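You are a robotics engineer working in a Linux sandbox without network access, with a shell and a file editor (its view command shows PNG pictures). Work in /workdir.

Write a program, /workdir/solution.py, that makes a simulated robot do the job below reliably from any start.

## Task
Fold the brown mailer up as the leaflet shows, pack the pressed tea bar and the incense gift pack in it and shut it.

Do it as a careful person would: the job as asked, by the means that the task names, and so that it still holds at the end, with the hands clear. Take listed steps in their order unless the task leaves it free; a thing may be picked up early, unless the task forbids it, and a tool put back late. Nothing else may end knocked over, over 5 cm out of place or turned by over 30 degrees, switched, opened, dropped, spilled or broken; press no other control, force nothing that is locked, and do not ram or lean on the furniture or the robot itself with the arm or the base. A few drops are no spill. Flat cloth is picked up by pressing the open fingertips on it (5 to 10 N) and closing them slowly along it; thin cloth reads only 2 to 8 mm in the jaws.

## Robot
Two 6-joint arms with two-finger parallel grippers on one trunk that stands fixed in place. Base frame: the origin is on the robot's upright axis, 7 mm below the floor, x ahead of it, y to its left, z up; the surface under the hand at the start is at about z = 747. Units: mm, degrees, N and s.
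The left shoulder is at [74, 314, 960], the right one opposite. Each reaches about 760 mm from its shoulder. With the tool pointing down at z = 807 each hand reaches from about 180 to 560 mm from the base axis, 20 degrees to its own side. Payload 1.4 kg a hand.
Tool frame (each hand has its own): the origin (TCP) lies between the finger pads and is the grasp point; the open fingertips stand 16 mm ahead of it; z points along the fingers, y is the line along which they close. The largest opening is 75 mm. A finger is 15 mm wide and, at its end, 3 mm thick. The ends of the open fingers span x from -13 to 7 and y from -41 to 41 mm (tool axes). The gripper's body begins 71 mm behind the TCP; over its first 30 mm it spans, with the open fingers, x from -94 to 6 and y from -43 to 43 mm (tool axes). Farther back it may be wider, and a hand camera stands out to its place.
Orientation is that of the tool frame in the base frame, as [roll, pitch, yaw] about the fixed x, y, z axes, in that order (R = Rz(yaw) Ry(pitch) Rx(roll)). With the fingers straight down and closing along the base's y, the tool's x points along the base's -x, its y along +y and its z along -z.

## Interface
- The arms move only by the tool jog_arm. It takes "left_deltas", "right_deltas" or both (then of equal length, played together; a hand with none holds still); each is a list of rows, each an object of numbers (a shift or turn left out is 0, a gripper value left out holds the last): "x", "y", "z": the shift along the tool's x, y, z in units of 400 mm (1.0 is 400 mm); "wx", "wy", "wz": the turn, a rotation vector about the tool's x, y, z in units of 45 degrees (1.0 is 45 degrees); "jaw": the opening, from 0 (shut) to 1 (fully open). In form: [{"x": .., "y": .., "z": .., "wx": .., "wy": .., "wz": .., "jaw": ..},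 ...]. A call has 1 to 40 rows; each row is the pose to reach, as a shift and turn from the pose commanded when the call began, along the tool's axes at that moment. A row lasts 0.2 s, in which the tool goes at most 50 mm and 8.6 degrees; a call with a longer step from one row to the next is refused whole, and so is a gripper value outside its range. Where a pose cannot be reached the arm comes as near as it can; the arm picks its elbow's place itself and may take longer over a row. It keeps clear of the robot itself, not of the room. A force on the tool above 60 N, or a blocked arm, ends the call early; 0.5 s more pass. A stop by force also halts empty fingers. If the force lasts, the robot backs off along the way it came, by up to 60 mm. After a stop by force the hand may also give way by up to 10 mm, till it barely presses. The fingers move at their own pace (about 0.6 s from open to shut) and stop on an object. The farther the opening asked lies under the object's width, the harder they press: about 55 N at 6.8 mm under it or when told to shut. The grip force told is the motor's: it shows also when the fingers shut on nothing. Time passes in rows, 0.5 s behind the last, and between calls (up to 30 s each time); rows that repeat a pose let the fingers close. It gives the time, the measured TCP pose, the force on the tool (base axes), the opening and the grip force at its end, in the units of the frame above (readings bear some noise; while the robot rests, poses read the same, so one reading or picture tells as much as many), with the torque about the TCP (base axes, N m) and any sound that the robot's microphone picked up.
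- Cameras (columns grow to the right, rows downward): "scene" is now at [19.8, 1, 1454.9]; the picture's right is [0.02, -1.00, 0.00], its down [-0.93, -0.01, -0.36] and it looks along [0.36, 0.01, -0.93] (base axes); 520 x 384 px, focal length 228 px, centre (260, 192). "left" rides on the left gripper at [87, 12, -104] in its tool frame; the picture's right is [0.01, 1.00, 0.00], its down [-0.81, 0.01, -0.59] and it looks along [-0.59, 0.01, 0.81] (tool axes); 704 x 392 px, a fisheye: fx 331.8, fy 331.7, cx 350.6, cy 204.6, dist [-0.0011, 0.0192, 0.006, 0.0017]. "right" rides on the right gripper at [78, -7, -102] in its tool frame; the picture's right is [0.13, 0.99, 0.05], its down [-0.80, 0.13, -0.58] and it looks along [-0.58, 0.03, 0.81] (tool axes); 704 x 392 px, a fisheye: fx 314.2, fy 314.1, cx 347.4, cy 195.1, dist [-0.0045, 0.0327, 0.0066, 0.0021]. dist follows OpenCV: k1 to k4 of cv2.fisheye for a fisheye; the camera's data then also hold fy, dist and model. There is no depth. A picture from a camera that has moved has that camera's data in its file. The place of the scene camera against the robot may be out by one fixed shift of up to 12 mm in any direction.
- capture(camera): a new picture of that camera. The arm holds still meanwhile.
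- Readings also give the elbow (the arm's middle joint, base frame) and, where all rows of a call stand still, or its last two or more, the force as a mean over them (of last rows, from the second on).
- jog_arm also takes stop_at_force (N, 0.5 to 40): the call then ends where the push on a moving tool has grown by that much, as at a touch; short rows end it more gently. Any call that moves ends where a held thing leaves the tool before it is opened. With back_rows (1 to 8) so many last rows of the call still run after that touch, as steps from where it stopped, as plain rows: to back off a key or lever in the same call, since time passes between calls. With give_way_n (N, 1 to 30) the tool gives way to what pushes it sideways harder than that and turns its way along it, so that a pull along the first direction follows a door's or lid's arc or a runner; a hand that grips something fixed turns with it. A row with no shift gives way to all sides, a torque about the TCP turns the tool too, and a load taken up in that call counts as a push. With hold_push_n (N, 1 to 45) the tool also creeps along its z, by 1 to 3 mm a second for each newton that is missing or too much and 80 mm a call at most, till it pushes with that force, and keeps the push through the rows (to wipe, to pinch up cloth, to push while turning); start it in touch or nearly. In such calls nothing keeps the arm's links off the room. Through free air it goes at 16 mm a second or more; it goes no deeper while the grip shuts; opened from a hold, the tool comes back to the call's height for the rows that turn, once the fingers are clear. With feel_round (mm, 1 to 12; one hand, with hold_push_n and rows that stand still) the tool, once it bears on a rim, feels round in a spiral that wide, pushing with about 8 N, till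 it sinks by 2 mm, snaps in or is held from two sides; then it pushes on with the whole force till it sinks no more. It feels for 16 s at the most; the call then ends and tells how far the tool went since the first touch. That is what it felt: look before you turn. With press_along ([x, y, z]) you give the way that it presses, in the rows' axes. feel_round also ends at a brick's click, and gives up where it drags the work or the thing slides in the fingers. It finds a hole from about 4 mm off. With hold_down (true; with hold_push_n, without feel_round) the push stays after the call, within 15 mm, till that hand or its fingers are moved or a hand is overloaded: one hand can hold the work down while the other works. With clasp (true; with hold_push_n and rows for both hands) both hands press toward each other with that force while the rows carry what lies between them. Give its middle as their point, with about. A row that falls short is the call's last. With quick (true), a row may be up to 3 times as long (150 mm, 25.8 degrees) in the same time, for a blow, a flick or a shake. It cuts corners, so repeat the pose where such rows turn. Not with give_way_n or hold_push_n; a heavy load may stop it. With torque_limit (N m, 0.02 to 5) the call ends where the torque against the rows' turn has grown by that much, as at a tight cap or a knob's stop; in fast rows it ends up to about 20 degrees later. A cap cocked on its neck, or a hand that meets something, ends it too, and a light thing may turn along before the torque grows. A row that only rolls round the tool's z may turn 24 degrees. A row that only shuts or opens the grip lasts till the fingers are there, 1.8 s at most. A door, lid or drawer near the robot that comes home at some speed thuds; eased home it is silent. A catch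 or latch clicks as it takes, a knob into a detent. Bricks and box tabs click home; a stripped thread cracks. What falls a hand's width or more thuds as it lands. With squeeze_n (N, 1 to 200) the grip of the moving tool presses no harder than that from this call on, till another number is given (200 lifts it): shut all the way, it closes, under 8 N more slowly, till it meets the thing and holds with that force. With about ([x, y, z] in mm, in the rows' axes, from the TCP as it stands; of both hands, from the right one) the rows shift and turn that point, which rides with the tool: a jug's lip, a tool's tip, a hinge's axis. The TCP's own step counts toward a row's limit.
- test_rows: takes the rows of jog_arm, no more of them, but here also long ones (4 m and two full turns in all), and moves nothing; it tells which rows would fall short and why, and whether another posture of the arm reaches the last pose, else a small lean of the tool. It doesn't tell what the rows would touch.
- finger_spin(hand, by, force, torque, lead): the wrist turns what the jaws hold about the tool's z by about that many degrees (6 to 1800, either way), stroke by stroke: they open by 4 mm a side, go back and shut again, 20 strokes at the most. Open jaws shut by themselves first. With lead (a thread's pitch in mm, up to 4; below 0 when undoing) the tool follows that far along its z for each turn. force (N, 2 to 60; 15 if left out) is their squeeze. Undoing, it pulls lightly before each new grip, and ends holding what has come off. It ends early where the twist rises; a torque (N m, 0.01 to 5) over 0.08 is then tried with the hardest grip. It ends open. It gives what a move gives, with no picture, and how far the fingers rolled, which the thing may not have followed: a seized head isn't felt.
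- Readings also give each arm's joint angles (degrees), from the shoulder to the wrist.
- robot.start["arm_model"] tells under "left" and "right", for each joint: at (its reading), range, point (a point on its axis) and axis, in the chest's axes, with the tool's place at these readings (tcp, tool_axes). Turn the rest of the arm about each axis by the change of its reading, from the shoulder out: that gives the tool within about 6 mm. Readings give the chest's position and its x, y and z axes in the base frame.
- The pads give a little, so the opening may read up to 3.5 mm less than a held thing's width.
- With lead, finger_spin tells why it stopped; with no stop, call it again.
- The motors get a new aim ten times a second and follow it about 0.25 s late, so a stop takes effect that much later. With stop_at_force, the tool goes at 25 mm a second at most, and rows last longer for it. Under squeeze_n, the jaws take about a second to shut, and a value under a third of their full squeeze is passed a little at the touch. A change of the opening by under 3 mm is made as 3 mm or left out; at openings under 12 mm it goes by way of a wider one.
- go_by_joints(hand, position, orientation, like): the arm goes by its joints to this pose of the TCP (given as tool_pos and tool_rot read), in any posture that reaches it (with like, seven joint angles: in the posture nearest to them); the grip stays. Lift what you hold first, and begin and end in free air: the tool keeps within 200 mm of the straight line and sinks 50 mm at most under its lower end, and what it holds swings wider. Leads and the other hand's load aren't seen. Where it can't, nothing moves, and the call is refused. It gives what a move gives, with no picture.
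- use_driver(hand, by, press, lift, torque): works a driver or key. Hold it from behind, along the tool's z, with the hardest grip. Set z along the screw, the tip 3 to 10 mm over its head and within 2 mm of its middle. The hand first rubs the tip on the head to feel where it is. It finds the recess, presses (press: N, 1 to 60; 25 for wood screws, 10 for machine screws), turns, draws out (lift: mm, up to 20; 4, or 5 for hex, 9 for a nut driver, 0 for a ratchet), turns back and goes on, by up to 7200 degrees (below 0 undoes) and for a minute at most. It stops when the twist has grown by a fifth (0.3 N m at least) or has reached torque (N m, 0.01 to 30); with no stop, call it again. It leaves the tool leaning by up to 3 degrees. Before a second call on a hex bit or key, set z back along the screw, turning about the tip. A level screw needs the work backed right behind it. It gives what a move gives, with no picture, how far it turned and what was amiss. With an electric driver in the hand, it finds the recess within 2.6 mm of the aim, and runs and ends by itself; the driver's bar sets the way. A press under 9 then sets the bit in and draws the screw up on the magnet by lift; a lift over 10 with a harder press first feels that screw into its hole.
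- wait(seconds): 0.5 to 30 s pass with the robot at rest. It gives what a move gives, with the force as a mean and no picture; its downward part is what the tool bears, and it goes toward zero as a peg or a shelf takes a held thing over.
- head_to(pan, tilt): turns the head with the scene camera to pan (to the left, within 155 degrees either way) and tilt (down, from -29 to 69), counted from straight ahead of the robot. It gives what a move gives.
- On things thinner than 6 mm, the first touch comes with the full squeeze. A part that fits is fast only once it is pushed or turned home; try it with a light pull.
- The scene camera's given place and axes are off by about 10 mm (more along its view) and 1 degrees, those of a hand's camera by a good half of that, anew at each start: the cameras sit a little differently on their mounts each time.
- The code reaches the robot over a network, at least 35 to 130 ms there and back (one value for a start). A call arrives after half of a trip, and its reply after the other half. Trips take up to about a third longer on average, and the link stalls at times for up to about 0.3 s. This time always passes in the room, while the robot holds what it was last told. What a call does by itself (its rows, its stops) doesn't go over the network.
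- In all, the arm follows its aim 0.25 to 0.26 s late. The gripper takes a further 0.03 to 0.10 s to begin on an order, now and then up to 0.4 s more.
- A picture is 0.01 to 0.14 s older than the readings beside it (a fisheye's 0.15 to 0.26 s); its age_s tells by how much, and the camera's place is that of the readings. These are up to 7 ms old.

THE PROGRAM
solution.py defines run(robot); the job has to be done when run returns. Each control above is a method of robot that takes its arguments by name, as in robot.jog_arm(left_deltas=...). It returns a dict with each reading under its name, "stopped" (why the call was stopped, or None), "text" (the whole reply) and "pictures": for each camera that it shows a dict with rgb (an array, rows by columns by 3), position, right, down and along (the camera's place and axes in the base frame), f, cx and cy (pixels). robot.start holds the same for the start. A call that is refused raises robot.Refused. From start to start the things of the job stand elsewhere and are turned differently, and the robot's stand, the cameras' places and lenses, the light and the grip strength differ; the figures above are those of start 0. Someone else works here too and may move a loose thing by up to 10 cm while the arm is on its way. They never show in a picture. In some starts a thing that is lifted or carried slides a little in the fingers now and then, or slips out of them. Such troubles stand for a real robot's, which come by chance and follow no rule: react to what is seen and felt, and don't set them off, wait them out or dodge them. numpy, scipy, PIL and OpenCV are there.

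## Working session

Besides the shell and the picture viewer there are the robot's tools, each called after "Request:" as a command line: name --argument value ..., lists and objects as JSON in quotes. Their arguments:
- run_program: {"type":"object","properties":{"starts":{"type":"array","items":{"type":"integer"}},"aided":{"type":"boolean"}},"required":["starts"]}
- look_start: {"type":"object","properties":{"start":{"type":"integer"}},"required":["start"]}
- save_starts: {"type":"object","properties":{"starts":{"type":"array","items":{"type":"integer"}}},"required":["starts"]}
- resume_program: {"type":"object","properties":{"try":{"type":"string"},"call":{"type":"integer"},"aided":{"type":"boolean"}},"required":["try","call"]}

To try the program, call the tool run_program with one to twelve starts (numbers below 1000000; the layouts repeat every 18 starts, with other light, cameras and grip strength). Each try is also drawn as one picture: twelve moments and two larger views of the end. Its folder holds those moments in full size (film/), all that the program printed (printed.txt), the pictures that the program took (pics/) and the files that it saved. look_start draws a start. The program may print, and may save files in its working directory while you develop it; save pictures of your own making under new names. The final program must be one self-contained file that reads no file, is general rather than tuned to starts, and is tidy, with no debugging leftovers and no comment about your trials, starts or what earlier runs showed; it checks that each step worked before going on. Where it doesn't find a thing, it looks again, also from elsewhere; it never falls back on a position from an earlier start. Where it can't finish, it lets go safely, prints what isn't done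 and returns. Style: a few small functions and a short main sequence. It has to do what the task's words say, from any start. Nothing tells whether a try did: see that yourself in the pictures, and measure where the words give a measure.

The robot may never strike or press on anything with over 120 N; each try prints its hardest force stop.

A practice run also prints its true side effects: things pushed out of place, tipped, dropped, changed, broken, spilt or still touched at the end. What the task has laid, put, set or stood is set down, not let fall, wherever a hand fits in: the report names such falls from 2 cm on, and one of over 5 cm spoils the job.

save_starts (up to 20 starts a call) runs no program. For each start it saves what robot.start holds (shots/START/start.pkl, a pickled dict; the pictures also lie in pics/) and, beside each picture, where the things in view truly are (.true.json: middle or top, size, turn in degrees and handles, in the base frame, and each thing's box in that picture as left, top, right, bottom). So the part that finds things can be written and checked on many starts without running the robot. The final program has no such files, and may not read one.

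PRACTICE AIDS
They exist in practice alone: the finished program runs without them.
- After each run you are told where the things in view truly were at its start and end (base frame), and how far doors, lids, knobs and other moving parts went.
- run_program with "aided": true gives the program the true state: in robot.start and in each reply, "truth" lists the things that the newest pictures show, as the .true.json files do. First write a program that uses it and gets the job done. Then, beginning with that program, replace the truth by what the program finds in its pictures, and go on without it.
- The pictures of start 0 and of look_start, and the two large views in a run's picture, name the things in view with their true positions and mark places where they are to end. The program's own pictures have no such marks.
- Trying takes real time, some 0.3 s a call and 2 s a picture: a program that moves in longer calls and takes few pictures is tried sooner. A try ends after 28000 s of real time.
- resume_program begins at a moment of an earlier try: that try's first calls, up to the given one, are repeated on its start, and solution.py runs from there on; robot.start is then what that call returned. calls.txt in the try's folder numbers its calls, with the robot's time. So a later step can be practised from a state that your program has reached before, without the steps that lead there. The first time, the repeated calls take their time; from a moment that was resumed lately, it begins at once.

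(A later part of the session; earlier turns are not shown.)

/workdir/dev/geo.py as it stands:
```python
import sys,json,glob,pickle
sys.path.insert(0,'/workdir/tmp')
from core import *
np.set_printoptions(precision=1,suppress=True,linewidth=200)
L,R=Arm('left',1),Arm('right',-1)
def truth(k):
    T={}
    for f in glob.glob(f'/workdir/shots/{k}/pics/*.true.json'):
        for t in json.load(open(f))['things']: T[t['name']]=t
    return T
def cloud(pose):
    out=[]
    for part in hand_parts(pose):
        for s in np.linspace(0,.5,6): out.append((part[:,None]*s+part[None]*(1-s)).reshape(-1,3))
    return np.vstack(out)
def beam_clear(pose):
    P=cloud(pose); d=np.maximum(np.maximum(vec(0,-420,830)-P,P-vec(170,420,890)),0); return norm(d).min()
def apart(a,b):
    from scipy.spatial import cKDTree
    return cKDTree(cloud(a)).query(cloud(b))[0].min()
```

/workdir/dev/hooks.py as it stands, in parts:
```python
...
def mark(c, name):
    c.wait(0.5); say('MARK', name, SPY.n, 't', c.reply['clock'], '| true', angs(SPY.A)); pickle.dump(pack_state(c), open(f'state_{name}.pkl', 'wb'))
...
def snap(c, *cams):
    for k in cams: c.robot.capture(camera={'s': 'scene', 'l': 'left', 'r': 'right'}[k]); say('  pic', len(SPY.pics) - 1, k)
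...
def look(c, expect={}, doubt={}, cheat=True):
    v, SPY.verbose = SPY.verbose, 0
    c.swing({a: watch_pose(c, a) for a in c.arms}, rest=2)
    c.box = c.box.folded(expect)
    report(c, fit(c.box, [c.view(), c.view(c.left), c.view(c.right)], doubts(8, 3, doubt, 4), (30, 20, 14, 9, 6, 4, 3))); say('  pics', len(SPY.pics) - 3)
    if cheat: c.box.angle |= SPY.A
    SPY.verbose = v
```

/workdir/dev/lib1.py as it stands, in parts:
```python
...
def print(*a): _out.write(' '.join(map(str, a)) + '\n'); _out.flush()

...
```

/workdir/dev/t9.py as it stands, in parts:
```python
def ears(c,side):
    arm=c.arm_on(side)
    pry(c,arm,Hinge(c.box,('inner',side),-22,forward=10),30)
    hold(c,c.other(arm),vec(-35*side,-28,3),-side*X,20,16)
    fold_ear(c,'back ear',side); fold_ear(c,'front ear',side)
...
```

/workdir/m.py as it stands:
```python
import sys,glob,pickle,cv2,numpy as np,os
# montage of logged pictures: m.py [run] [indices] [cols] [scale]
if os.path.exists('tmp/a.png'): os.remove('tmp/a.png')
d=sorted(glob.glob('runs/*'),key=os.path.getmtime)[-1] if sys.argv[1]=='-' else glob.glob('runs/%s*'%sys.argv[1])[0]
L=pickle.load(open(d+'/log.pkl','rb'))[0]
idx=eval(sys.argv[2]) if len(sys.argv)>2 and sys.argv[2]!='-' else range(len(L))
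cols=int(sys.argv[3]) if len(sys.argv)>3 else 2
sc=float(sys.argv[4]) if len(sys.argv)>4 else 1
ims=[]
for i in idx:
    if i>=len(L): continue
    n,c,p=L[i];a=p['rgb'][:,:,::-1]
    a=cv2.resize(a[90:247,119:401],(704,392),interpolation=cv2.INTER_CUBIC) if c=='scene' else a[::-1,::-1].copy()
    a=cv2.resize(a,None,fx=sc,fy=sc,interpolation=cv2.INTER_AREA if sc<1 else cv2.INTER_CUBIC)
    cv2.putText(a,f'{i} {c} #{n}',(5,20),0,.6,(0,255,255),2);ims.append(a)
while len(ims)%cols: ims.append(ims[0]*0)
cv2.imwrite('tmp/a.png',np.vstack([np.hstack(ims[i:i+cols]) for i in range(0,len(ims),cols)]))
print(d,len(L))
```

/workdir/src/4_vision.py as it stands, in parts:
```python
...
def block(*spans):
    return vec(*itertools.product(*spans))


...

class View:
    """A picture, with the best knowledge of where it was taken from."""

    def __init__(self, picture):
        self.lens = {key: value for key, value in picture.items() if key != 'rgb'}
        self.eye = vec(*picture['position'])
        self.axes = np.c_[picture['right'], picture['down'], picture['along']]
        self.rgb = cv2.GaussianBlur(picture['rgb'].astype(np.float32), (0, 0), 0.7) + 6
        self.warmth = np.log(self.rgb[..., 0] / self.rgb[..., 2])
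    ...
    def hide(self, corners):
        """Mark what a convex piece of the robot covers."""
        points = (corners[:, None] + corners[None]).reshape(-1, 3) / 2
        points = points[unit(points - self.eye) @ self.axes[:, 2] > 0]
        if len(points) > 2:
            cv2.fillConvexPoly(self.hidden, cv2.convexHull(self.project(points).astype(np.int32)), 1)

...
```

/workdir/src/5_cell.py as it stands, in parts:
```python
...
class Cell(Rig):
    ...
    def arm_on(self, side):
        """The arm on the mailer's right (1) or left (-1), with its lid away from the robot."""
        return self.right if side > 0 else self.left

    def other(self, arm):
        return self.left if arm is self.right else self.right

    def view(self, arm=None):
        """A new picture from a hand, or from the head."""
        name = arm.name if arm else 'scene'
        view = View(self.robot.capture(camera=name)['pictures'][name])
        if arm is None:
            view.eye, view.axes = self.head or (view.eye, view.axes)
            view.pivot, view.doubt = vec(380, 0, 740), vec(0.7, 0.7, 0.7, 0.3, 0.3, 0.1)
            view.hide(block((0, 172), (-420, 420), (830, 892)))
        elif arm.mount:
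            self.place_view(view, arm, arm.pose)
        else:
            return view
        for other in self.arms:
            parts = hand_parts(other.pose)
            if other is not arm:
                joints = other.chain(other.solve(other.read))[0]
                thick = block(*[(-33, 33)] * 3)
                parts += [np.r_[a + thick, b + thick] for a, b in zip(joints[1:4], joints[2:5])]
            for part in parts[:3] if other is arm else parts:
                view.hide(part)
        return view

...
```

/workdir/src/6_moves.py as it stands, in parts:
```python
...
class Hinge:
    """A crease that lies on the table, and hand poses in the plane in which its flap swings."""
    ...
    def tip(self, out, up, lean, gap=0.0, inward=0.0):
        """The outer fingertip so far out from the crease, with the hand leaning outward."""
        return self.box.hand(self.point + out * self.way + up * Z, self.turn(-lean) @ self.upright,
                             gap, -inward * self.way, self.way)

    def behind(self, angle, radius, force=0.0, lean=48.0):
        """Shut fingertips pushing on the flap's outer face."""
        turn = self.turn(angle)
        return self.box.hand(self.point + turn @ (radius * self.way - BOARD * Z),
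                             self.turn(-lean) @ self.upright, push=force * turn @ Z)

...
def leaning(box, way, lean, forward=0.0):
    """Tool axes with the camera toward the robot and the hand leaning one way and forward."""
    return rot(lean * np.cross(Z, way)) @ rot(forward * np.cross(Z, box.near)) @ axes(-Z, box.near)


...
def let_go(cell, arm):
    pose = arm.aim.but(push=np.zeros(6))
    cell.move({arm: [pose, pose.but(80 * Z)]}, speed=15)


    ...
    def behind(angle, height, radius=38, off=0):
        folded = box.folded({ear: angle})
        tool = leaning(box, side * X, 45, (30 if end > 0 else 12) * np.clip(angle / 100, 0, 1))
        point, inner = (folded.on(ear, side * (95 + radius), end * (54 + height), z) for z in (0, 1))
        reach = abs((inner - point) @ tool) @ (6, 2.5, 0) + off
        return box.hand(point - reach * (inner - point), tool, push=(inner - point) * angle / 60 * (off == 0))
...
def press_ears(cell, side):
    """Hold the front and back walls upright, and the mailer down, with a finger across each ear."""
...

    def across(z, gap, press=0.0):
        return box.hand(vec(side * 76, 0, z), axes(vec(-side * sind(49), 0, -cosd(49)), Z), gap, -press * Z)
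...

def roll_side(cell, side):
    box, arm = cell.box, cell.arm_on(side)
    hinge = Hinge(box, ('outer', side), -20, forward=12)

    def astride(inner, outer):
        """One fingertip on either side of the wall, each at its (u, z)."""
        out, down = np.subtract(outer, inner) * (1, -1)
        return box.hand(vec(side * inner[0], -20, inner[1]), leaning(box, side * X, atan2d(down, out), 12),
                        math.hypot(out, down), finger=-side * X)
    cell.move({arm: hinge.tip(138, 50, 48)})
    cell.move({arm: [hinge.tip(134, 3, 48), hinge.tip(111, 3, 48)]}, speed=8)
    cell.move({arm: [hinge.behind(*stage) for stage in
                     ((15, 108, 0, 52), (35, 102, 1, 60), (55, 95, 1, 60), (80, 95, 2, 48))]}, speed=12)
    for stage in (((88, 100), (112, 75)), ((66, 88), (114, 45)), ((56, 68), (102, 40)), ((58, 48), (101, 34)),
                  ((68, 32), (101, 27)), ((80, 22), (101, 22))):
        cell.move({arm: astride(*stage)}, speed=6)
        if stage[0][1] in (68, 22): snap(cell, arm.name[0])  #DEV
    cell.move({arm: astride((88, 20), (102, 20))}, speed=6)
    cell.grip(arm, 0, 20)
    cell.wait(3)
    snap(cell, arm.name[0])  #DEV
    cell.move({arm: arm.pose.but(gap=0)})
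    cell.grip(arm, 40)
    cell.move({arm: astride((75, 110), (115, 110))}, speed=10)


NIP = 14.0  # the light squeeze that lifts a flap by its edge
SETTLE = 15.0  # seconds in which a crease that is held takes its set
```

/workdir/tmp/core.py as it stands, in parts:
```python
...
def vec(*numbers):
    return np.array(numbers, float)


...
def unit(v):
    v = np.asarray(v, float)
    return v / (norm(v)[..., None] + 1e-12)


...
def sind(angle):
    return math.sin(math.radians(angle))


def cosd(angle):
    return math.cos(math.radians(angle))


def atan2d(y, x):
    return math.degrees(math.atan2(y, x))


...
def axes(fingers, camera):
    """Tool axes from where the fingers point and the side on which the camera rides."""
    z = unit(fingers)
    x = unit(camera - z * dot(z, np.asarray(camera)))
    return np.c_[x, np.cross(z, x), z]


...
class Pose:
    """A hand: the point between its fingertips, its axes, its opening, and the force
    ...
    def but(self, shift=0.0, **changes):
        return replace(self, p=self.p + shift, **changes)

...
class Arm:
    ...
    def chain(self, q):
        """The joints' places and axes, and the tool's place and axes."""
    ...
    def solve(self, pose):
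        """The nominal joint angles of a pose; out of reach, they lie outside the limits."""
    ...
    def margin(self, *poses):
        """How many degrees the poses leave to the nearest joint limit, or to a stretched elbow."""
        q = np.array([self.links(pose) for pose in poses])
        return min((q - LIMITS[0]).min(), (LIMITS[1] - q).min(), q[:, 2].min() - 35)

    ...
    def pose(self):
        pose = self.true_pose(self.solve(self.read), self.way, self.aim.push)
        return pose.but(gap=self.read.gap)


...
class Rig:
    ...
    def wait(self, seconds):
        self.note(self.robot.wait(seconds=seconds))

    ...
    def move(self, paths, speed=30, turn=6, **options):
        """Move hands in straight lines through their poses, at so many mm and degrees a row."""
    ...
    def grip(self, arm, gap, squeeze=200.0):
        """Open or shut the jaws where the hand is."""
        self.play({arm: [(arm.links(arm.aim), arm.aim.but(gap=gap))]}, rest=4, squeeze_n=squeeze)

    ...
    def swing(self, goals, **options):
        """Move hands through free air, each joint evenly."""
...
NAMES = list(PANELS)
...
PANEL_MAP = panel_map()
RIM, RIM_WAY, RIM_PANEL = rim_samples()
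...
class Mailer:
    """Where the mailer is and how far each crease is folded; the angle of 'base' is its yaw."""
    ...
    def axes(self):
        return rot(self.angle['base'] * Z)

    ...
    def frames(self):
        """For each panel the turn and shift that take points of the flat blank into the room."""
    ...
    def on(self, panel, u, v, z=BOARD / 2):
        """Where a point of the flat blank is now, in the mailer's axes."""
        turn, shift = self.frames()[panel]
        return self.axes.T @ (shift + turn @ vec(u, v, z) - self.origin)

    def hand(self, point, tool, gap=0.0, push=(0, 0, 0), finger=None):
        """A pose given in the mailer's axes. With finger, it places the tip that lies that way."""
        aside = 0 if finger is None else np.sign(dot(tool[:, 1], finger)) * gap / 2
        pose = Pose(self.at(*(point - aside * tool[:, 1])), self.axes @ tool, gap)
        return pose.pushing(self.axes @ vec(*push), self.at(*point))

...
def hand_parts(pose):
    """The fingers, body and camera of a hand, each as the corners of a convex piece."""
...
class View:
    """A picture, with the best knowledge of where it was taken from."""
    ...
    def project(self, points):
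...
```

View /workdir/tmp/a.png

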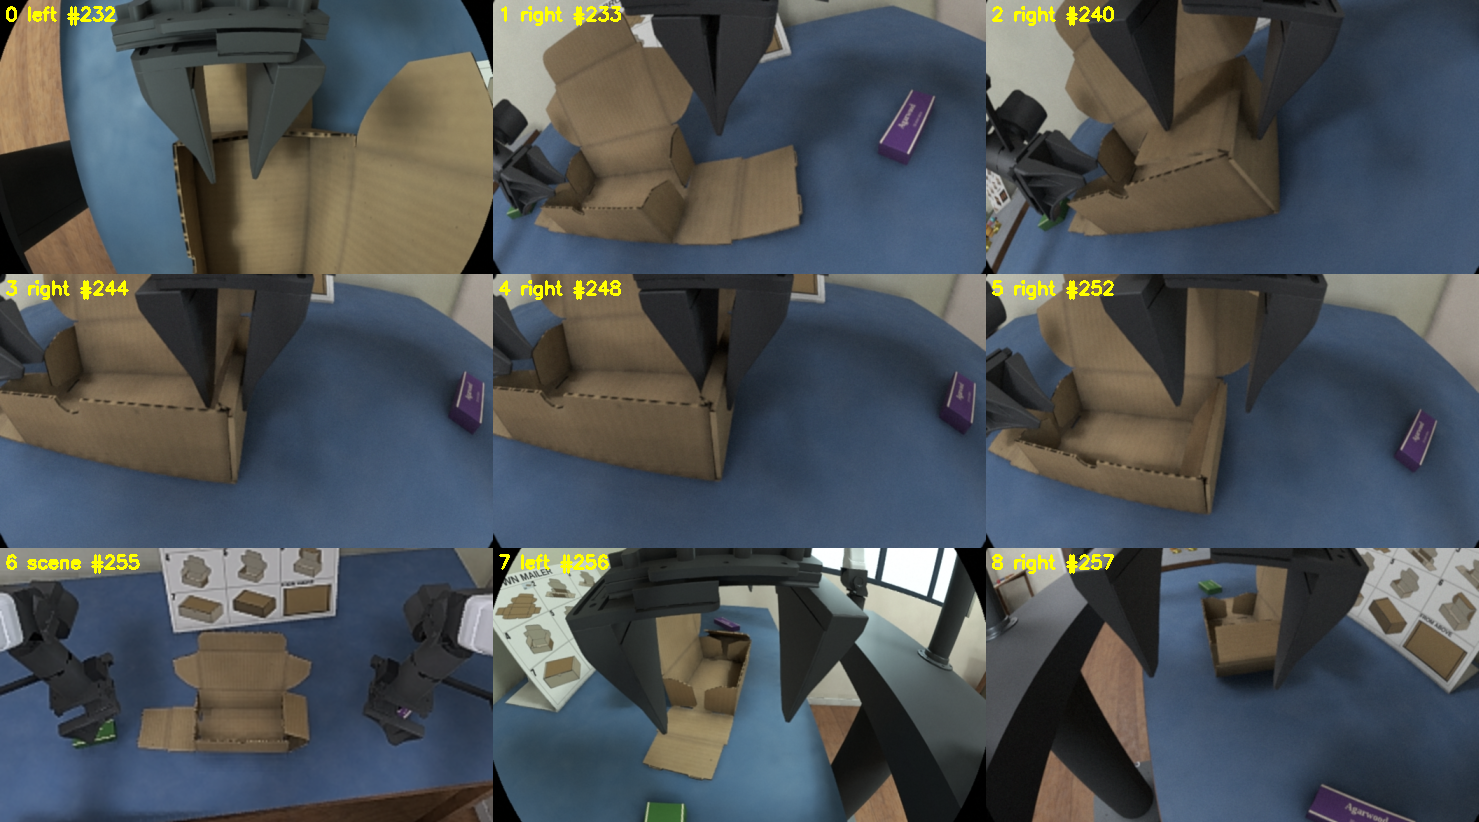

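```bash
cd /workdir && python3 - <<'E'
s=open('src/6_moves.py').read()
a=s.index('    def across(z, gap'); b=s.index('def roll_side')
new='''    def across(share, up=0.0, press=0.0):
        folded = box.folded({wall: box.angle[wall] + share * (90 - box.angle[wall]) for wall in ('front', 'back')})
        front, back = (folded.on((ear, side), side * 133, v) for ear, v in (('front ear', -102.4), ('back ear', 102.4)))
        point = vec(side * 76, (front[1] + back[1]) / 2, max(front[2], back[2]) + 3.5 + up)
        return box.hand(point, axes(vec(-side * sind(49), 0, -cosd(49)), Z), back[1] - front[1] - 3, -press * Z)
    cell.swing({arm: across(0, 40).but(box.axes @ X * side * 90)})
    cell.move({arm: [across(0, 30), across(0, 8)]}, speed=15)
    for stage in ((0, 0, 3), (0.5, 0, 8), (1, 0, 14)):
        cell.move({arm: across(*stage)}, speed=3)


'''
s=s[:a]+new+s[b:]
s=s.replace("""    cell.grip(arm, 0, 20)
    cell.wait(3)
""","""    cell.grip(arm, 0, 14)
    for press in (8, 16, 24):
        cell.move({arm: arm.aim.but(push=vec(0, 0, -press, 0, 0, 0))}, rest=5)
""")
open('src/6_moves.py','w').write(s)
E
cat > dev/t10.py <<'E'
def trial(c):
    SPY.verbose=1
    let_go(c,c.right); c.move({c.right:c.right.aim.but(-150*Y+30*Z),c.left:c.left.aim.but(70*Z)})
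    look(c,SPY.A)
    c.swing({c.right:Hinge(c.box,('outer',1),-20,forward=12).tip(138,90,48)})
    press_ears(c,-1); snap(c,'l','r')
    roll_side(c,1); snap(c,'r')
    let_go(c,c.left)
    look(c,{(n,1):88 for n in ('front ear','back ear','outer','top','inner')},{})
    mark(c,'side1')
E
./mk t10 032 ears
```

```text
resume 032_start17 224
```

Request:
resume_program --try "032_start17" --call 224 --aided true

```text
start 17: the program ran to its end; ended at 662 s after 42 calls; force stops 0; side effects: none; picture: runs/033_start17/film.png
truly, at the start (base frame, mm): brown mailer middle [395.0, 37.0, 735.0], turned -88.0 degrees; pressed tea bar middle [402.0, 321.0, 743.0], turned -76.0 degrees; brown mailer inside top [399.0, 37.0, 736.0], turned -88.0 degrees; incense gift pack middle [464.0, -356.0, 742.0], turned -45.0 degrees; brown mailer right inner wall middle [402.0, -156.0, 735.0], turned to 0.0 degrees (shut 90.0, open 0.0); brown mailer left outer wall middle [391.0, 165.0, 735.0], turned to -0.0 degrees (shut 90.0, open 0.0); brown mailer right wall top middle [401.0, -124.0, 735.0], turned to 0.0 degrees (shut 90.0, open 0.0); brown mailer left wall top middle [390.0, 198.0, 735.0], turned to 0.0 degrees (shut 90.0, open 0.0); brown mailer left front ear middle [309.0, 153.0, 735.0], turned to -0.0 degrees (shut 90.0, open 0.0); brown mailer right outer wall middle [400.0, -91.0, 735.0], turned to -0.0 degrees (shut 90.0, open 0.0); brown mailer left inner wall middle [388.0, 230.0, 735.0], turned to 0.0 degrees (shut 90.0, open 0.0); brown mailer right front ear middle [317.0, -84.0, 735.0], turned to -0.0 degrees (shut 90.0, open 0.0); brown mailer left back ear middle [473.0, 158.0, 735.0], turned to 0.0 degrees (shut 90.0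, open 0.0); brown mailer right back ear middle [482.0, -79.0, 735.0], turned to 0.0 degrees (shut 90.0, open 0.0); brown mailer front wall middle [312.0, 34.0, 735.0], turned to 0.0 degrees (shut 90.0, open 0.0); brown mailer back wall middle [479.0, 40.0, 735.0], turned to -0.0 degrees (shut 90.0, open 0.0)
truly, at the end (base frame, mm): brown mailer middle [413.0, 7.0, 735.0], turned -88.0 degrees; pressed tea bar middle [402.0, 321.0, 743.0], turned -76.0 degrees; brown mailer inside top [417.0, 7.0, 736.0], turned -88.0 degrees; incense gift pack middle [464.0, -356.0, 742.0], turned -45.0 degrees; brown mailer left inner wall middle [406.0, 200.0, 735.0], turned to 0.3 degrees (shut 90.0, open 0.0); brown mailer right wall top middle [418.0, -128.0, 784.0], turned to 50.5 degrees (shut 90.0, open 0.0); brown mailer right inner wall middle [417.0, -104.0, 804.0], turned to 43.2 degrees (shut 90.0, open 0.0); brown mailer left wall top middle [407.0, 168.0, 735.0], turned to -0.3 degrees (shut 90.0, open 0.0); brown mailer left lid wing middle [485.0, 118.0, 845.0], turned to 0.5 degrees (shut 90.0, open 0.0); brown mailer left front ear middle [377.0, 100.0, 764.0], turned to 90.3 degrees (shut 90.0, open 0.0); brown mailer right outer wall middle [418.0, -110.0, 758.0], turned to 50.6 degrees (shut 90.0, open 0.0); brown mailer left outer wall middle [408.0, 135.0, 735.0], turned to 0.3 degrees (shut 90.0, open 0.0); brown mailer right front ear middle [385.0, -90.0, 764.0], turned to 87.5 degrees (shut 90.0, open 0.0); brown mailer right lid wing middle [493.0, -99.0, 845.0], turned to 0.0 degrees (shut 90.0, open 0.0); brown mailer left back ear middle [445.0, 104.0, 767.0], turned to 86.8 degrees (shut 90.0, open 0.0); brown mailer right back ear middle [453.0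, -89.0, 767.0], turned to 84.4 degrees (shut 90.0, open 0.0)
truly, parts that move: brown mailer right inner wall turns from 90 (shut) to 0 (open) degrees: 0 at the start, 0 to 75.9 on the way, 43.2 at the end; brown mailer left outer wall turns from 90 (shut) to 0 (open) degrees: -0 at the start, -0 to 0.3 on the way, 0.3 at the end; brown mailer right wall top turns from 90 (shut) to 0 (open) degrees: 0 at the start, 0 to 94.5 on the way, 50.5 at the end; brown mailer left wall top turns from 90 (shut) to 0 (open) degrees: 0 at the start, -0.4 to 0.3 on the way, -0.3 at the end; brown mailer left front ear turns from 90 (shut) to 0 (open) degrees: -0 at the start, -7.1 to 150.9 on the way, 90.3 at the end; brown mailer right outer wall turns from 90 (shut) to 0 (open) degrees: -0 at the start, -0 to 90.4 on the way, 50.6 at the end; brown mailer left inner wall turns from 90 (shut) to 0 (open) degrees: 0 at the start, -0.3 to 0.4 on the way, 0.3 at the end; brown mailer right front ear turns from 90 (shut) to 0 (open) degrees: -0 at the start, -0 to 90 on the way, 87.5 at the end
```

```bash
cd /workdir && ./o 90; python3 m.py - "range(3,12)" 3 0.7
```

```text
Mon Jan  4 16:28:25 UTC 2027
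/workdir/runs/033_start17
226 r[ 30.4 -22.2  85.2] F[ 0 -1 -1] g0.0/44 | Rfe=88 F=82 Lfe=90 Lbe=87 Rbe=84 B=70 M(409, 6, 735, -90, 0)
227 l[-170.4  -10.2  109.3] F[ 0 -1  0] g0.0/44 r[185.  -28.7 112.4] F[0 3 0] g0.0/44 | Ri=12
  fit 722 origin [401.3   4.8 730.7] err [-7.7 -1.2] -0.0 | yaw=-90 F=82 B=70 Tk=13 Rfe=87 Rbe=86 Ri=11 Lfe=91 Lbe=86 | true F=82 B=70 Tk=13 Rfe=88 Rbe=84 Ri=12 Lfe=90 Lbe=87
  pics 0
232 r[236.6 -21.3  88.2] F[-1 -1  1] g0.0/44 | 
233 l[-169.2    8.8  103.6] F[0 0 1] g54.7/0 | 
234 l[-72.9   1.9  70.4] F[0 0 2] g54.7/0 | 
235 l[-76.6   0.3  61.5] F[ 0 -4  8] g54.7/0 | Lbe=89 B=71
236 l[-76.4  -3.5  56.5] F[-2  0 12] g40.8/0 | F=84 B=80
237 l[-76.9  -3.5  52.7] F[-1 -1 20] g28.1/0 | F=90 B=85
  pic 3 l
  pic 4 r
240 r[236.  -21.3  49.2] F[0 0 1] g0.0/45 | 
241 r[218.2 -20.1   1.7] F[7 0 2] g0.0/44 | Rt=1
242 r[113.  -20.3  97.8] F[ 1  0 -1] g0.0/45 | Ri=19 Rt=7 Ro=75 Rfe=88 Rbe=87
243 r[100.  -17.5  86.9] F[1 0 0] g35.0/0 | Rfe=90 Ro=90 Rbe=90
244 r[ 88.4 -17.4  71.8] F[ 2 -1  3] g64.1/1 | Rt=22 Ri=30
245 r[ 78.4 -17.3  57. ] F[ 2 -2  2] g54.0/0 | Rt=51 Ri=32
  pic 5 r
247 r[ 79.  -16.7  45.7] F[ 1 -2  2] g45.6/0 | Rt=78 Ri=31
248 r[ 83.4 -15.9  36.5] F[ 1 -2  4] g33.6/1 | Rt=94 Ri=39
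249 r[89.2 -5.2 36. ] F[ 5 -2  2] g19.2/2 | Rt=94 Ri=66 Lbe=91 M(413, 7, 735, -88, 0) the right forearm leant on something, up to 8 N
  pic 6 r
251 r[91.5 -4.5 36.1] F[ 1  1 10] g16.3/29 | Rt=89 Ri=75 the right forearm leant on something, up to 7 N
252 r[89.1 -6.1 35.9] F[1 1 8] g16.3/13 | 
253 r[90.1 -6.6 34.9] F[ 1  1 15] g16.3/12 | Ro=89
254 r[89.9 -6.4 32.9] F[ 0 -1 17] g16.6/13 | 
255 r[91.  -9.2 29.1] F[ 0 -1 21] g16.6/14 |  the right forearm leant on something, up to 7 N
  pic 7 r
257 r[88.2 -2.6 35.9] F[ 3 -2  3] g16.6/14 | Rt=88 Ri=76 Lfe=91 the right forearm leant on something, up to 7 N
258 r[87.6 -4.1 35.8] F[0 0 1] g39.6/0 | Rt=80 Ri=62 Ro=87
259 r[ 93.  -21.3 108.8] F[ 0  0 -1] g39.6/0 | Ri=43 Rt=50 Rfe=88 Ro=51
  pic 8 r
261 l[-73.7   0.3 138.3] F[ 0  0 -2] g29.3/0 | Rbe=84 Lbe=87 Lfe=90 Lid=-2 Tk=13 F=87
  fit 793 origin [405.    4.5 730.7] err [-8.  -2.5] 0.3 | yaw=-88 F=87 B=77 Lid=3 Tk=13 Rfe=88 Rbe=88 Ro=57 Rt=88 Ri=88 Lfe=90 Lbe=86 Lw=3 | true F=87 B=85 Tk=13 Rfe=88 Rbe=84 Ro=51 Rt=50 Ri=43 Lfe=90 Lbe=87
  pics 9
266 | 
MARK side1 266 t 662.4 | true F=87 B=85 Tk=13 Rfe=88 Rbe=84 Ro=51 Rt=50 Ri=43 Lfe=90 Lbe=87
END 266 | true F=87 B=85 Tk=13 Rfe=88 Rbe=84 Ro=51 Rt=50 Ri=43 Lfe=90 Lbe=87
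runs/033_start17 12
```

View /workdir/tmp/a.png

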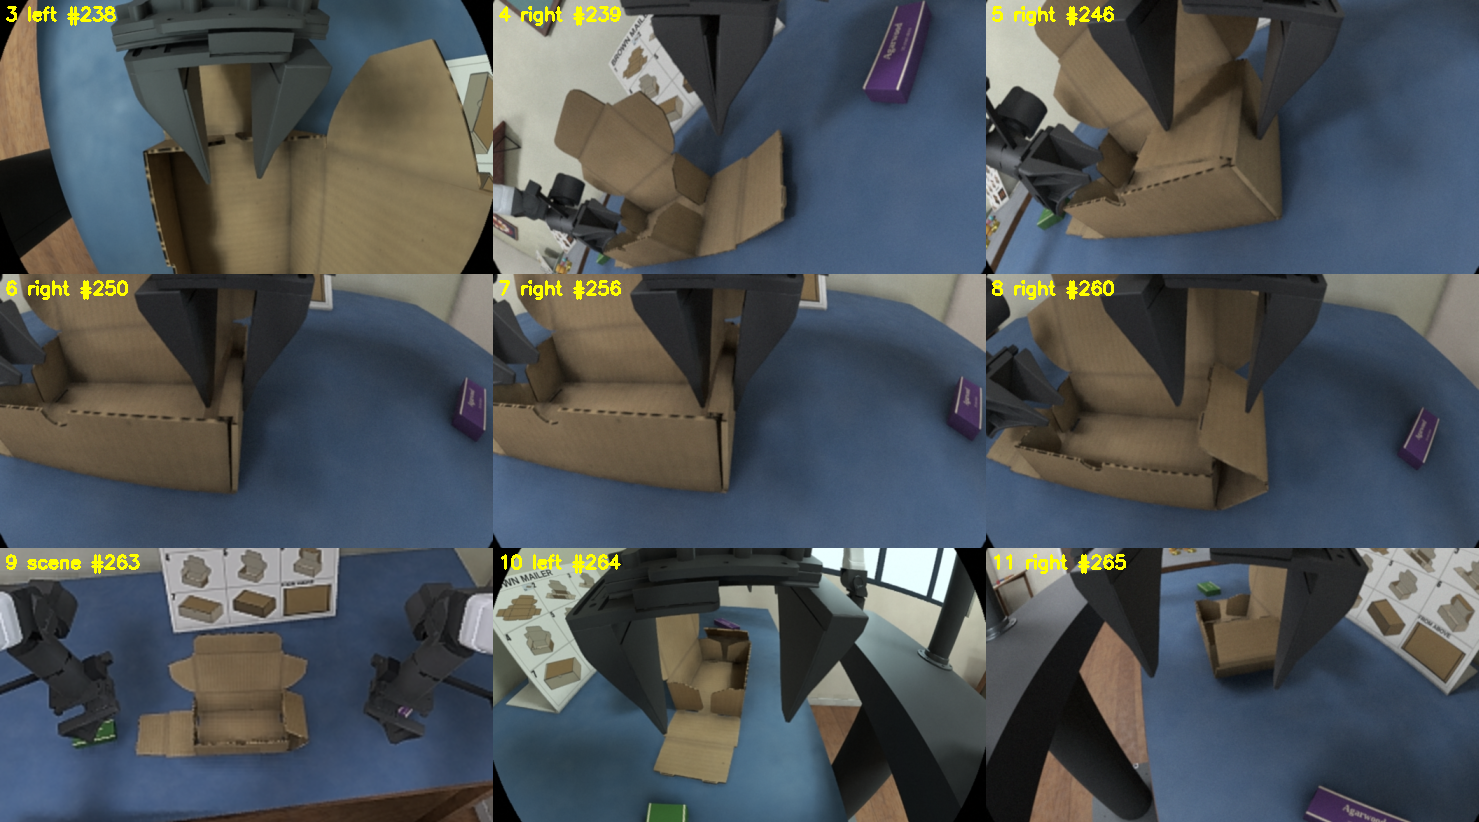

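```bash
cd /workdir && cat > tmp/w3.py <<'E'
import sys; sys.path.insert(0,'dev')
from geo import *
P=pickle.load(open('runs/029_start17/log.pkl','rb'))[0]
s=pickle.load(open('runs/029_start17/state_ears1.pkl','rb'))
ims=[]
for i in (0,1):
    v=View(P[i][2]); im=P[i][2]['rgb'][:,:,::-1].copy(); k=3 if i==0 else 6
    if i==1: v.eye,v.axes=s['d']['head']
    else:
        e,w,m,aim,cmd,ad=s['arms'][1]; p=Pose(*aim); v.eye,v.axes=p.p+p.R@m[0],p.R@m[1]
    im=cv2.resize(im,None,fx=k,fy=k,interpolation=cv2.INTER_CUBIC); im=(255*(im/255)**.6).astype(np.uint8)
    for a,st in zip((L,R),s['arms']):
        a.errors=st[0]; p=Pose(*st[3]); q=a.solve(p); J,S,_,_=a.chain(q)
        if i==0 and a is R: continue
        for part in hand_parts(p):
            cv2.polylines(im,[cv2.convexHull((v.project(part)*k+k/2).astype(np.int32))],True,(0,255,0),1)
        for j in J: cv2.circle(im,tuple((v.project(j)*k+k/2).astype(int).tolist()),4,(0,0,255),-1)
        for d in (25,50,75,100): cv2.circle(im,tuple((v.project(J[4]+a.side*S[4]*d)*k+k/2).astype(int).tolist()),3,(255,255,0),-1)
    ims.append(im[400:1176,0:700] if i==0 else im[650:1426,1000:2200])
cv2.imwrite('tmp/a.png',np.hstack(ims))
E
python3 tmp/w3.py
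```

```text
(no output)
```

View /workdir/tmp/a.png

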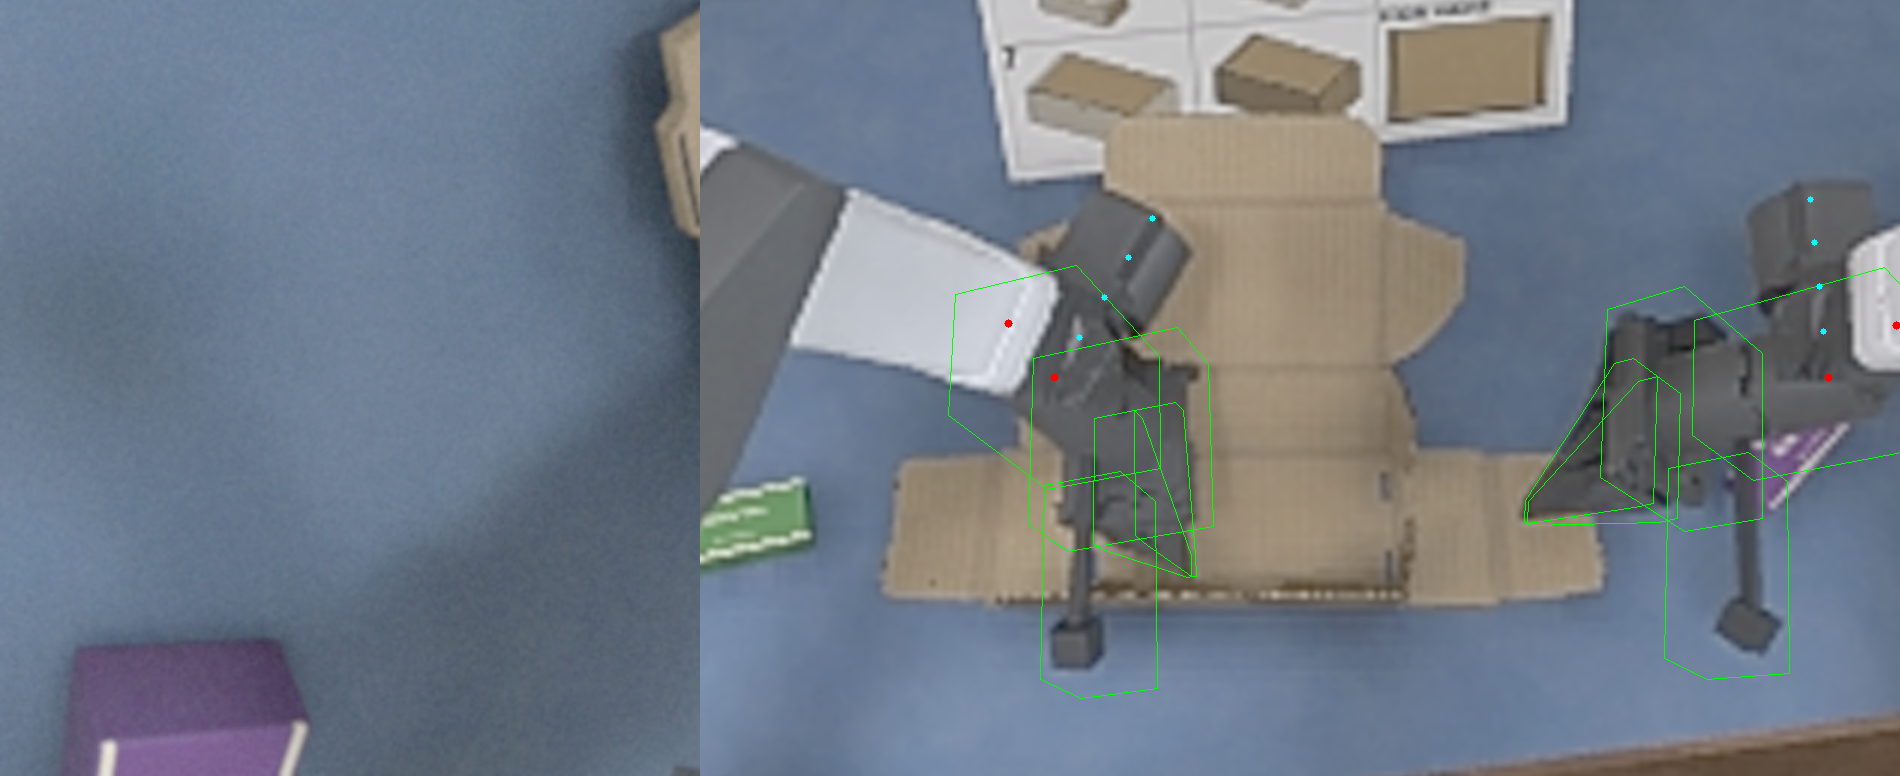

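```bash
cd /workdir
python3 - <<'E'
s=open('src/4_vision.py').read()
s=s.replace('''class View:''','''def arm_parts(arm, pose):
    """The upper arm, the forearm, the wrist and the motor that stands out from the wrist."""
    joints, spindles, _, _ = arm.chain(arm.solve(pose))
    ball = 33 * unit(block(*[(-1, 0, 1)] * 3))
    motor = [joints[4] + arm.side * spindles[4] * out for out in (55, 85)]
    return [np.r_[a + ball, b + ball] for a, b in [*zip(joints[1:4], joints[2:5]), motor]]


class View:''')
open('src/4_vision.py','w').write(s)
s=open('src/5_cell.py').read()
a=s.index("            parts = hand_parts(other.pose)"); b=s.index("                view.hide(part)\n        return view")
s=s[:a]+"""            parts = hand_parts(other.pose) + arm_parts(other, other.pose)
            for part in parts[:3] if other is arm else parts:
"""+s[b:]
open('src/5_cell.py','w').write(s)
s=open('src/6_moves.py').read()
a=s.index('def roll_side'); b=s.index('NIP = 14.0')
s=s[:a]+'''def roll_side(cell, side):
    box, arm = cell.box, cell.arm_on(side)
    hinge = Hinge(box, ('outer', side), -10, forward=15)

    def astride(inner, outer):
        """One fingertip on either side of the wall, each at its (u, z)."""
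        out, down = np.subtract(outer, inner) * (1, -1)
        return box.hand(vec(side * inner[0], -8, inner[1]), leaning(box, side * X, atan2d(down, out), 30),
                        math.hypot(out, down), finger=-side * X)
    cell.move({arm: hinge.tip(138, 50, 48)})
    cell.move({arm: [hinge.tip(134, 3, 48), hinge.tip(111, 3, 48)]}, speed=8)
    cell.move({arm: [hinge.behind(*stage) for stage in
                     ((15, 108, 0, 52), (35, 102, 1, 60), (55, 95, 1, 60), (80, 95, 2, 48))]}, speed=12)
    for stage in (((88, 100), (112, 75)), ((66, 88), (114, 45)), ((56, 68), (102, 40)), ((56, 46), (101, 32)),
                  ((62, 28), (101, 24)), ((72, 19), (101, 19))):
        cell.move({arm: astride(*stage)}, speed=6)
    cell.move({arm: astride((86, 23), (101, 23))}, speed=2)
    cell.grip(arm, 0, 25)
    cell.move({arm: arm.aim.but(push=vec(0, 0, 3, 0, 0, 0))}, rest=5)
    cell.grip(arm, 0, 12)
    for press in (8, 16, 24):
        cell.move({arm: arm.aim.but(push=vec(0, 0, -press, 0, 0, 0))}, rest=5)
    snap(cell, arm.name[0])  #DEV
    cell.move({arm: arm.pose.but(gap=0)})
    cell.grip(arm, 40)
    cell.move({arm: astride((75, 110), (115, 110))}, speed=10)


'''+s[b:]
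open('src/6_moves.py','w').write(s)
E
cat >> dev/geo.py <<'E'
from scipy.spatial import ConvexHull
_g=np.mgrid[-230:231:4,-115:275:4].reshape(2,-1).T
_n=PANEL_MAP[2*_g[:,1]+600,2*_g[:,0]+600]
CARD=np.r_[np.c_[_g,np.full(len(_g),1.5)][_n<255],RIM]; CARD_N=np.r_[_n[_n<255],RIM_PANEL]
PN=['f+','f-','body','neck','cam','upper','fore','wrist','motor']
def card_points(box):
    T,S=map(np.array,zip(*box.frames().values())); return S[CARD_N]+np.einsum('nij,nj->ni',T[CARD_N],CARD)
def clear(arm,pose,box,skip=(),lim=12,first=0):
    P=card_points(box); out={}
    for n,part in list(zip(PN,hand_parts(pose)+arm_parts(arm,pose)))[first:]:
        E=ConvexHull(part).equations; d=(P@E[:,:3].T+E[:,3]).max(1)-1.5
        for k in np.unique(CARD_N[d<lim]):
            if NAMES[k] not in skip: out[n,NAMES[k]]=round(d[CARD_N==k].min())
        if n not in('f+','f-') and part[:,2].min()-box.origin[2]<lim: out[n,'table']=round(part[:,2].min()-box.origin[2])
    return ' '.join('%s/%s:%d'%(a,b if isinstance(b,str) else b[0]+'LR'[b[1]>0],v) for (a,b),v in out.items())
E
./mk t10 032 ears; python3 - <<'E'
import sys; sys.path.insert(0,'dev')
from geo import *
box=Mailer((402,0,733),-90).folded({'front':90,'back':90,'tuck':13})
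for f in (12,25,30,35):
    p=box.hand(vec(90,-8,15),leaning(box,X,0,f),20); print(f,round(R.margin(p)),round(beam_clear(p)),clear(R,p,box,['base']))
p=box.hand(vec(-76,0,53),axes(vec(sind(49),0,-cosd(49)),Z),28); print(clear(L,p,box))
E
```

```text
resume 032_start17 224
12 60 90 f+/lid:7 f+/wingR:7 f-/lid:12 f-/outerR:9 f-/wingR:7 body/lid:-13 body/tuck:7 body/wingR:-13 neck/lid:9 neck/tuck:11 neck/wingR:8 motor/tuck:-30
25 58 65 f-/outerR:7 body/lid:6 body/wingR:6 motor/tuck:-6
30 53 58 f+/front:7 f-/front:7 f-/front earR:8 f-/outerR:6 motor/tuck:11
35 48 55 f+/front:1 f-/front:4 f-/front earR:2 f-/outerR:6
body/wingL:8
```

Request:
resume_program --try "032_start17" --call 224 --aided true

```text
start 17: the program ran to its end; ended at 639 s after 25 calls; force stops 0; side effects: gift mailer right side is still touched; gift mailer right inner is still touched; gift mailer left back ear is still touched; picture: runs/034_start17/film.png
truly, at the start (base frame, mm): brown mailer middle [395.0, 37.0, 735.0], turned -88.0 degrees; pressed tea bar middle [402.0, 321.0, 743.0], turned -76.0 degrees; brown mailer inside top [399.0, 37.0, 736.0], turned -88.0 degrees; incense gift pack middle [464.0, -356.0, 742.0], turned -45.0 degrees; brown mailer right inner wall middle [402.0, -156.0, 735.0], turned to 0.0 degrees (shut 90.0, open 0.0); brown mailer left outer wall middle [391.0, 165.0, 735.0], turned to -0.0 degrees (shut 90.0, open 0.0); brown mailer right wall top middle [401.0, -124.0, 735.0], turned to 0.0 degrees (shut 90.0, open 0.0); brown mailer left wall top middle [390.0, 198.0, 735.0], turned to 0.0 degrees (shut 90.0, open 0.0); brown mailer left front ear middle [309.0, 153.0, 735.0], turned to -0.0 degrees (shut 90.0, open 0.0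); brown mailer right outer wall middle [400.0, -91.0, 735.0], turned to -0.0 degrees (shut 90.0, open 0.0); brown mailer left inner wall middle [388.0, 230.0, 735.0], turned to 0.0 degrees (shut 90.0, open 0.0); brown mailer right front ear middle [317.0, -84.0, 735.0], turned to -0.0 degrees (shut 90.0, open 0.0); brown mailer left back ear middle [473.0, 158.0, 735.0], turned to 0.0 degrees (shut 90.0, open 0.0); brown mailer right back ear middle [482.0, -79.0, 735.0], turned to 0.0 degrees (shut 90.0, open 0.0); brown mailer front wall middle [312.0, 34.0, 735.0], turned to 0.0 degrees (shut 90.0, open 0.0); brown mailer back wall middle [479.0, 40.0, 735.0], turned to -0.0 degrees (shut 90.0, open 0.0)
truly, at the end (base frame, mm): brown mailer middle [410.0, 6.0, 735.0], turned -90.0 degrees; pressed tea bar middle [402.0, 321.0, 743.0], turned -76.0 degrees; brown mailer inside top [414.0, 6.0, 736.0], turned -90.0 degrees; incense gift pack middle [464.0, -356.0, 742.0], turned -45.0 degrees; brown mailer right inner wall middle [409.0, -83.0, 767.0], turned to 101.3 degrees (shut 90.0, open 0.0); brown mailer right outer wall middle [409.0, -92.0, 765.0], turned to 89.5 degrees (shut 90.0, open 0.0); brown mailer right wall top middle [409.0, -89.0, 795.0], turned to 71.9 degrees (shut 90.0, open 0.0); brown mailer right front ear middle [378.0, -89.0, 764.0], turned to 89.5 degrees (shut 90.0, open 0.0); brown mailer right back ear middle [444.0, -89.0, 766.0], turned to 89.4 degrees (shut 90.0, open 0.0); brown mailer left front ear middle [379.0, 101.0, 764.0], turned to 90.3 degrees (shut 90.0, open 0.0); brown mailer left back ear middle [445.0, 102.0, 766.0], turned to 86.9 degrees (shut 90.0, open 0.0); brown mailer left outer wall middle [411.0, 134.0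, 735.0], turned to 0.1 degrees (shut 90.0, open 0.0); brown mailer left lid wing middle [480.0, 114.0, 846.0], turned to 0.5 degrees (shut 90.0, open 0.0); brown mailer left wall top middle [411.0, 167.0, 735.0], turned to -0.3 degrees (shut 90.0, open 0.0); brown mailer front wall middle [355.0, 6.0, 764.0], turned to 87.5 degrees (shut 90.0, open 0.0); brown mailer right lid wing middle [479.0, -103.0, 846.0], turned to 0.0 degrees (shut 90.0, open 0.0)
truly, parts that move: brown mailer right inner wall turns from 90 (shut) to 0 (open) degrees: 0 at the start, 0 to 101.3 on the way, 101.3 at the end; brown mailer left outer wall turns from 90 (shut) to 0 (open) degrees: -0 at the start, -0 to 0.2 on the way, 0.1 at the end; brown mailer right wall top turns from 90 (shut) to 0 (open) degrees: 0 at the start, 0 to 91.9 on the way, 71.9 at the end; brown mailer left wall top turns from 90 (shut) to 0 (open) degrees: 0 at the start, -0.3 to 0 on the way, -0.3 at the end; brown mailer left front ear turns from 90 (shut) to 0 (open) degrees: -0 at the start, -0 to 90.6 on the way, 90.3 at the end; brown mailer right outer wall turns from 90 (shut) to 0 (open) degrees: -0 at the start, -0 to 90.4 on the way, 89.5 at the end; brown mailer left inner wall turns from 90 (shut) to 0 (open) degrees: 0 at the start, 0 to 0.3 on the way, 0.3 at the end; brown mailer right front ear turns from 90 (shut) to 0 (open) degrees: -0 at the start, -0 to 90.1 on the way, 89.5 at the end
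```

```bash
cd /workdir && ./o 90; python3 m.py - "range(3,12)" 3 0.7
```

```text
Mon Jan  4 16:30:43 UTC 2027
/workdir/runs/034_start17
226 r[ 30.3 -22.   84.8] F[ 0 -1 -1] g0.0/44 | Rfe=88 F=82 Lfe=90 Lbe=87 Rbe=84 B=70 M(409, 6, 735, -90, 0)
227 l[-170.4  -10.4  109.6] F[ 0 -1 -1] g0.0/44 r[184.6 -28.1 112.2] F[0 2 0] g0.0/44 | Ri=12
  fit 720 origin [401.3   4.8 730.7] err [-7.7 -1.2] -0.1 | yaw=-90 F=82 B=70 Tk=13 Rfe=87 Rbe=86 Ri=11 Lfe=90 Lbe=87 | true F=82 B=70 Tk=13 Rfe=88 Rbe=84 Ri=12 Lfe=90 Lbe=87
  pics 0
232 r[236.4 -21.5  88.6] F[0 0 0] g0.0/44 | 
233 l[-169.4    8.8  103.8] F[1 0 1] g54.7/0 | 
234 l[-73.    1.3  70.4] F[0 0 2] g54.7/0 | 
235 l[-75.8  -1.6  61.4] F[ 0 -4  8] g54.7/0 | Lbe=89 B=71
236 l[-76.2  -2.8  56.6] F[-2 -1 12] g40.8/0 | F=84 B=79 M(410, 6, 735, -90, 0)
237 l[-76.2  -3.2  52.9] F[ 0 -1 20] g28.1/0 | Lbe=88 F=90 B=84
  pic 3 l
  pic 4 r
240 r[236.4 -11.4  50.3] F[0 0 1] g0.0/44 | 
241 r[216.6 -10.5   2. ] F[5 0 2] g0.0/44 | Rt=1
242 r[113.   -8.9  97.9] F[ 1  1 -1] g0.0/44 | Ri=19 Rt=7 Ro=76 Rfe=88 Rbe=87
243 r[101.1  -7.5  86.7] F[0 2 0] g35.0/0 | Ro=90 Rfe=90 Rbe=90
244 r[88.5 -4.7 71.6] F[ 1 -1  2] g64.8/0 | Rt=24 Ri=30
245 r[79.2 -2.6 58.5] F[ 3 -1  4] g54.2/1 | Rt=51 Ri=31
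246 r[78.5 -0.5 45.8] F[ 1 -1  3] g47.3/0 | Rt=79
247 r[81.1  0.8 34.3] F[ 2 -1  3] g37.9/1 | Ri=43 Rt=92
248 r[85.7  1.  26.4] F[3 0 2] g26.9/1 | Ri=64
249 r[94.   0.9 27.6] F[1 0 1] g13.4/8 | Ri=101 Ro=90 Rt=72 Lbe=87 F=88 stopped in row 5 (right hand): the held thing left the tool; the commanded pose is now the measured one
Traceback (most recent call last):
  File "solution.py", line 1143, in run
    trial(c)
    ~~~~~^^^
  File "solution.py", line 1166, in trial
    roll_side(c,1); snap(c,'r')
    ~~~~~~~~~^^^^^
  File "solution.py", line 1062, in roll_side
    cell.move({arm: astride((86, 23), (101, 23))}, speed=2)
    ~~~~~~~~~^^^^^^^^^^^^^^^^^^^^^^^^^^^^^^^^^^^^^^^^^^^^^^
  File "solution.py", line 270, in move
    self.play(tracks, **options)
    ~~~~~~~~~^^^^^^^^^^^^^^^^^^^
  File "solution.py", line 254, in play
    raise Trouble(self.reply['stopped'] or 'a hand fell short')
<run_path>.Trouble: stopped in row 5 (right hand): the held thing left the tool; the commanded pose is now the measured one

END 249 | true F=88 B=84 Tk=13 Rfe=90 Rbe=89 Ro=90 Rt=72 Ri=101 Lfe=90 Lbe=87
runs/034_start17 5
```

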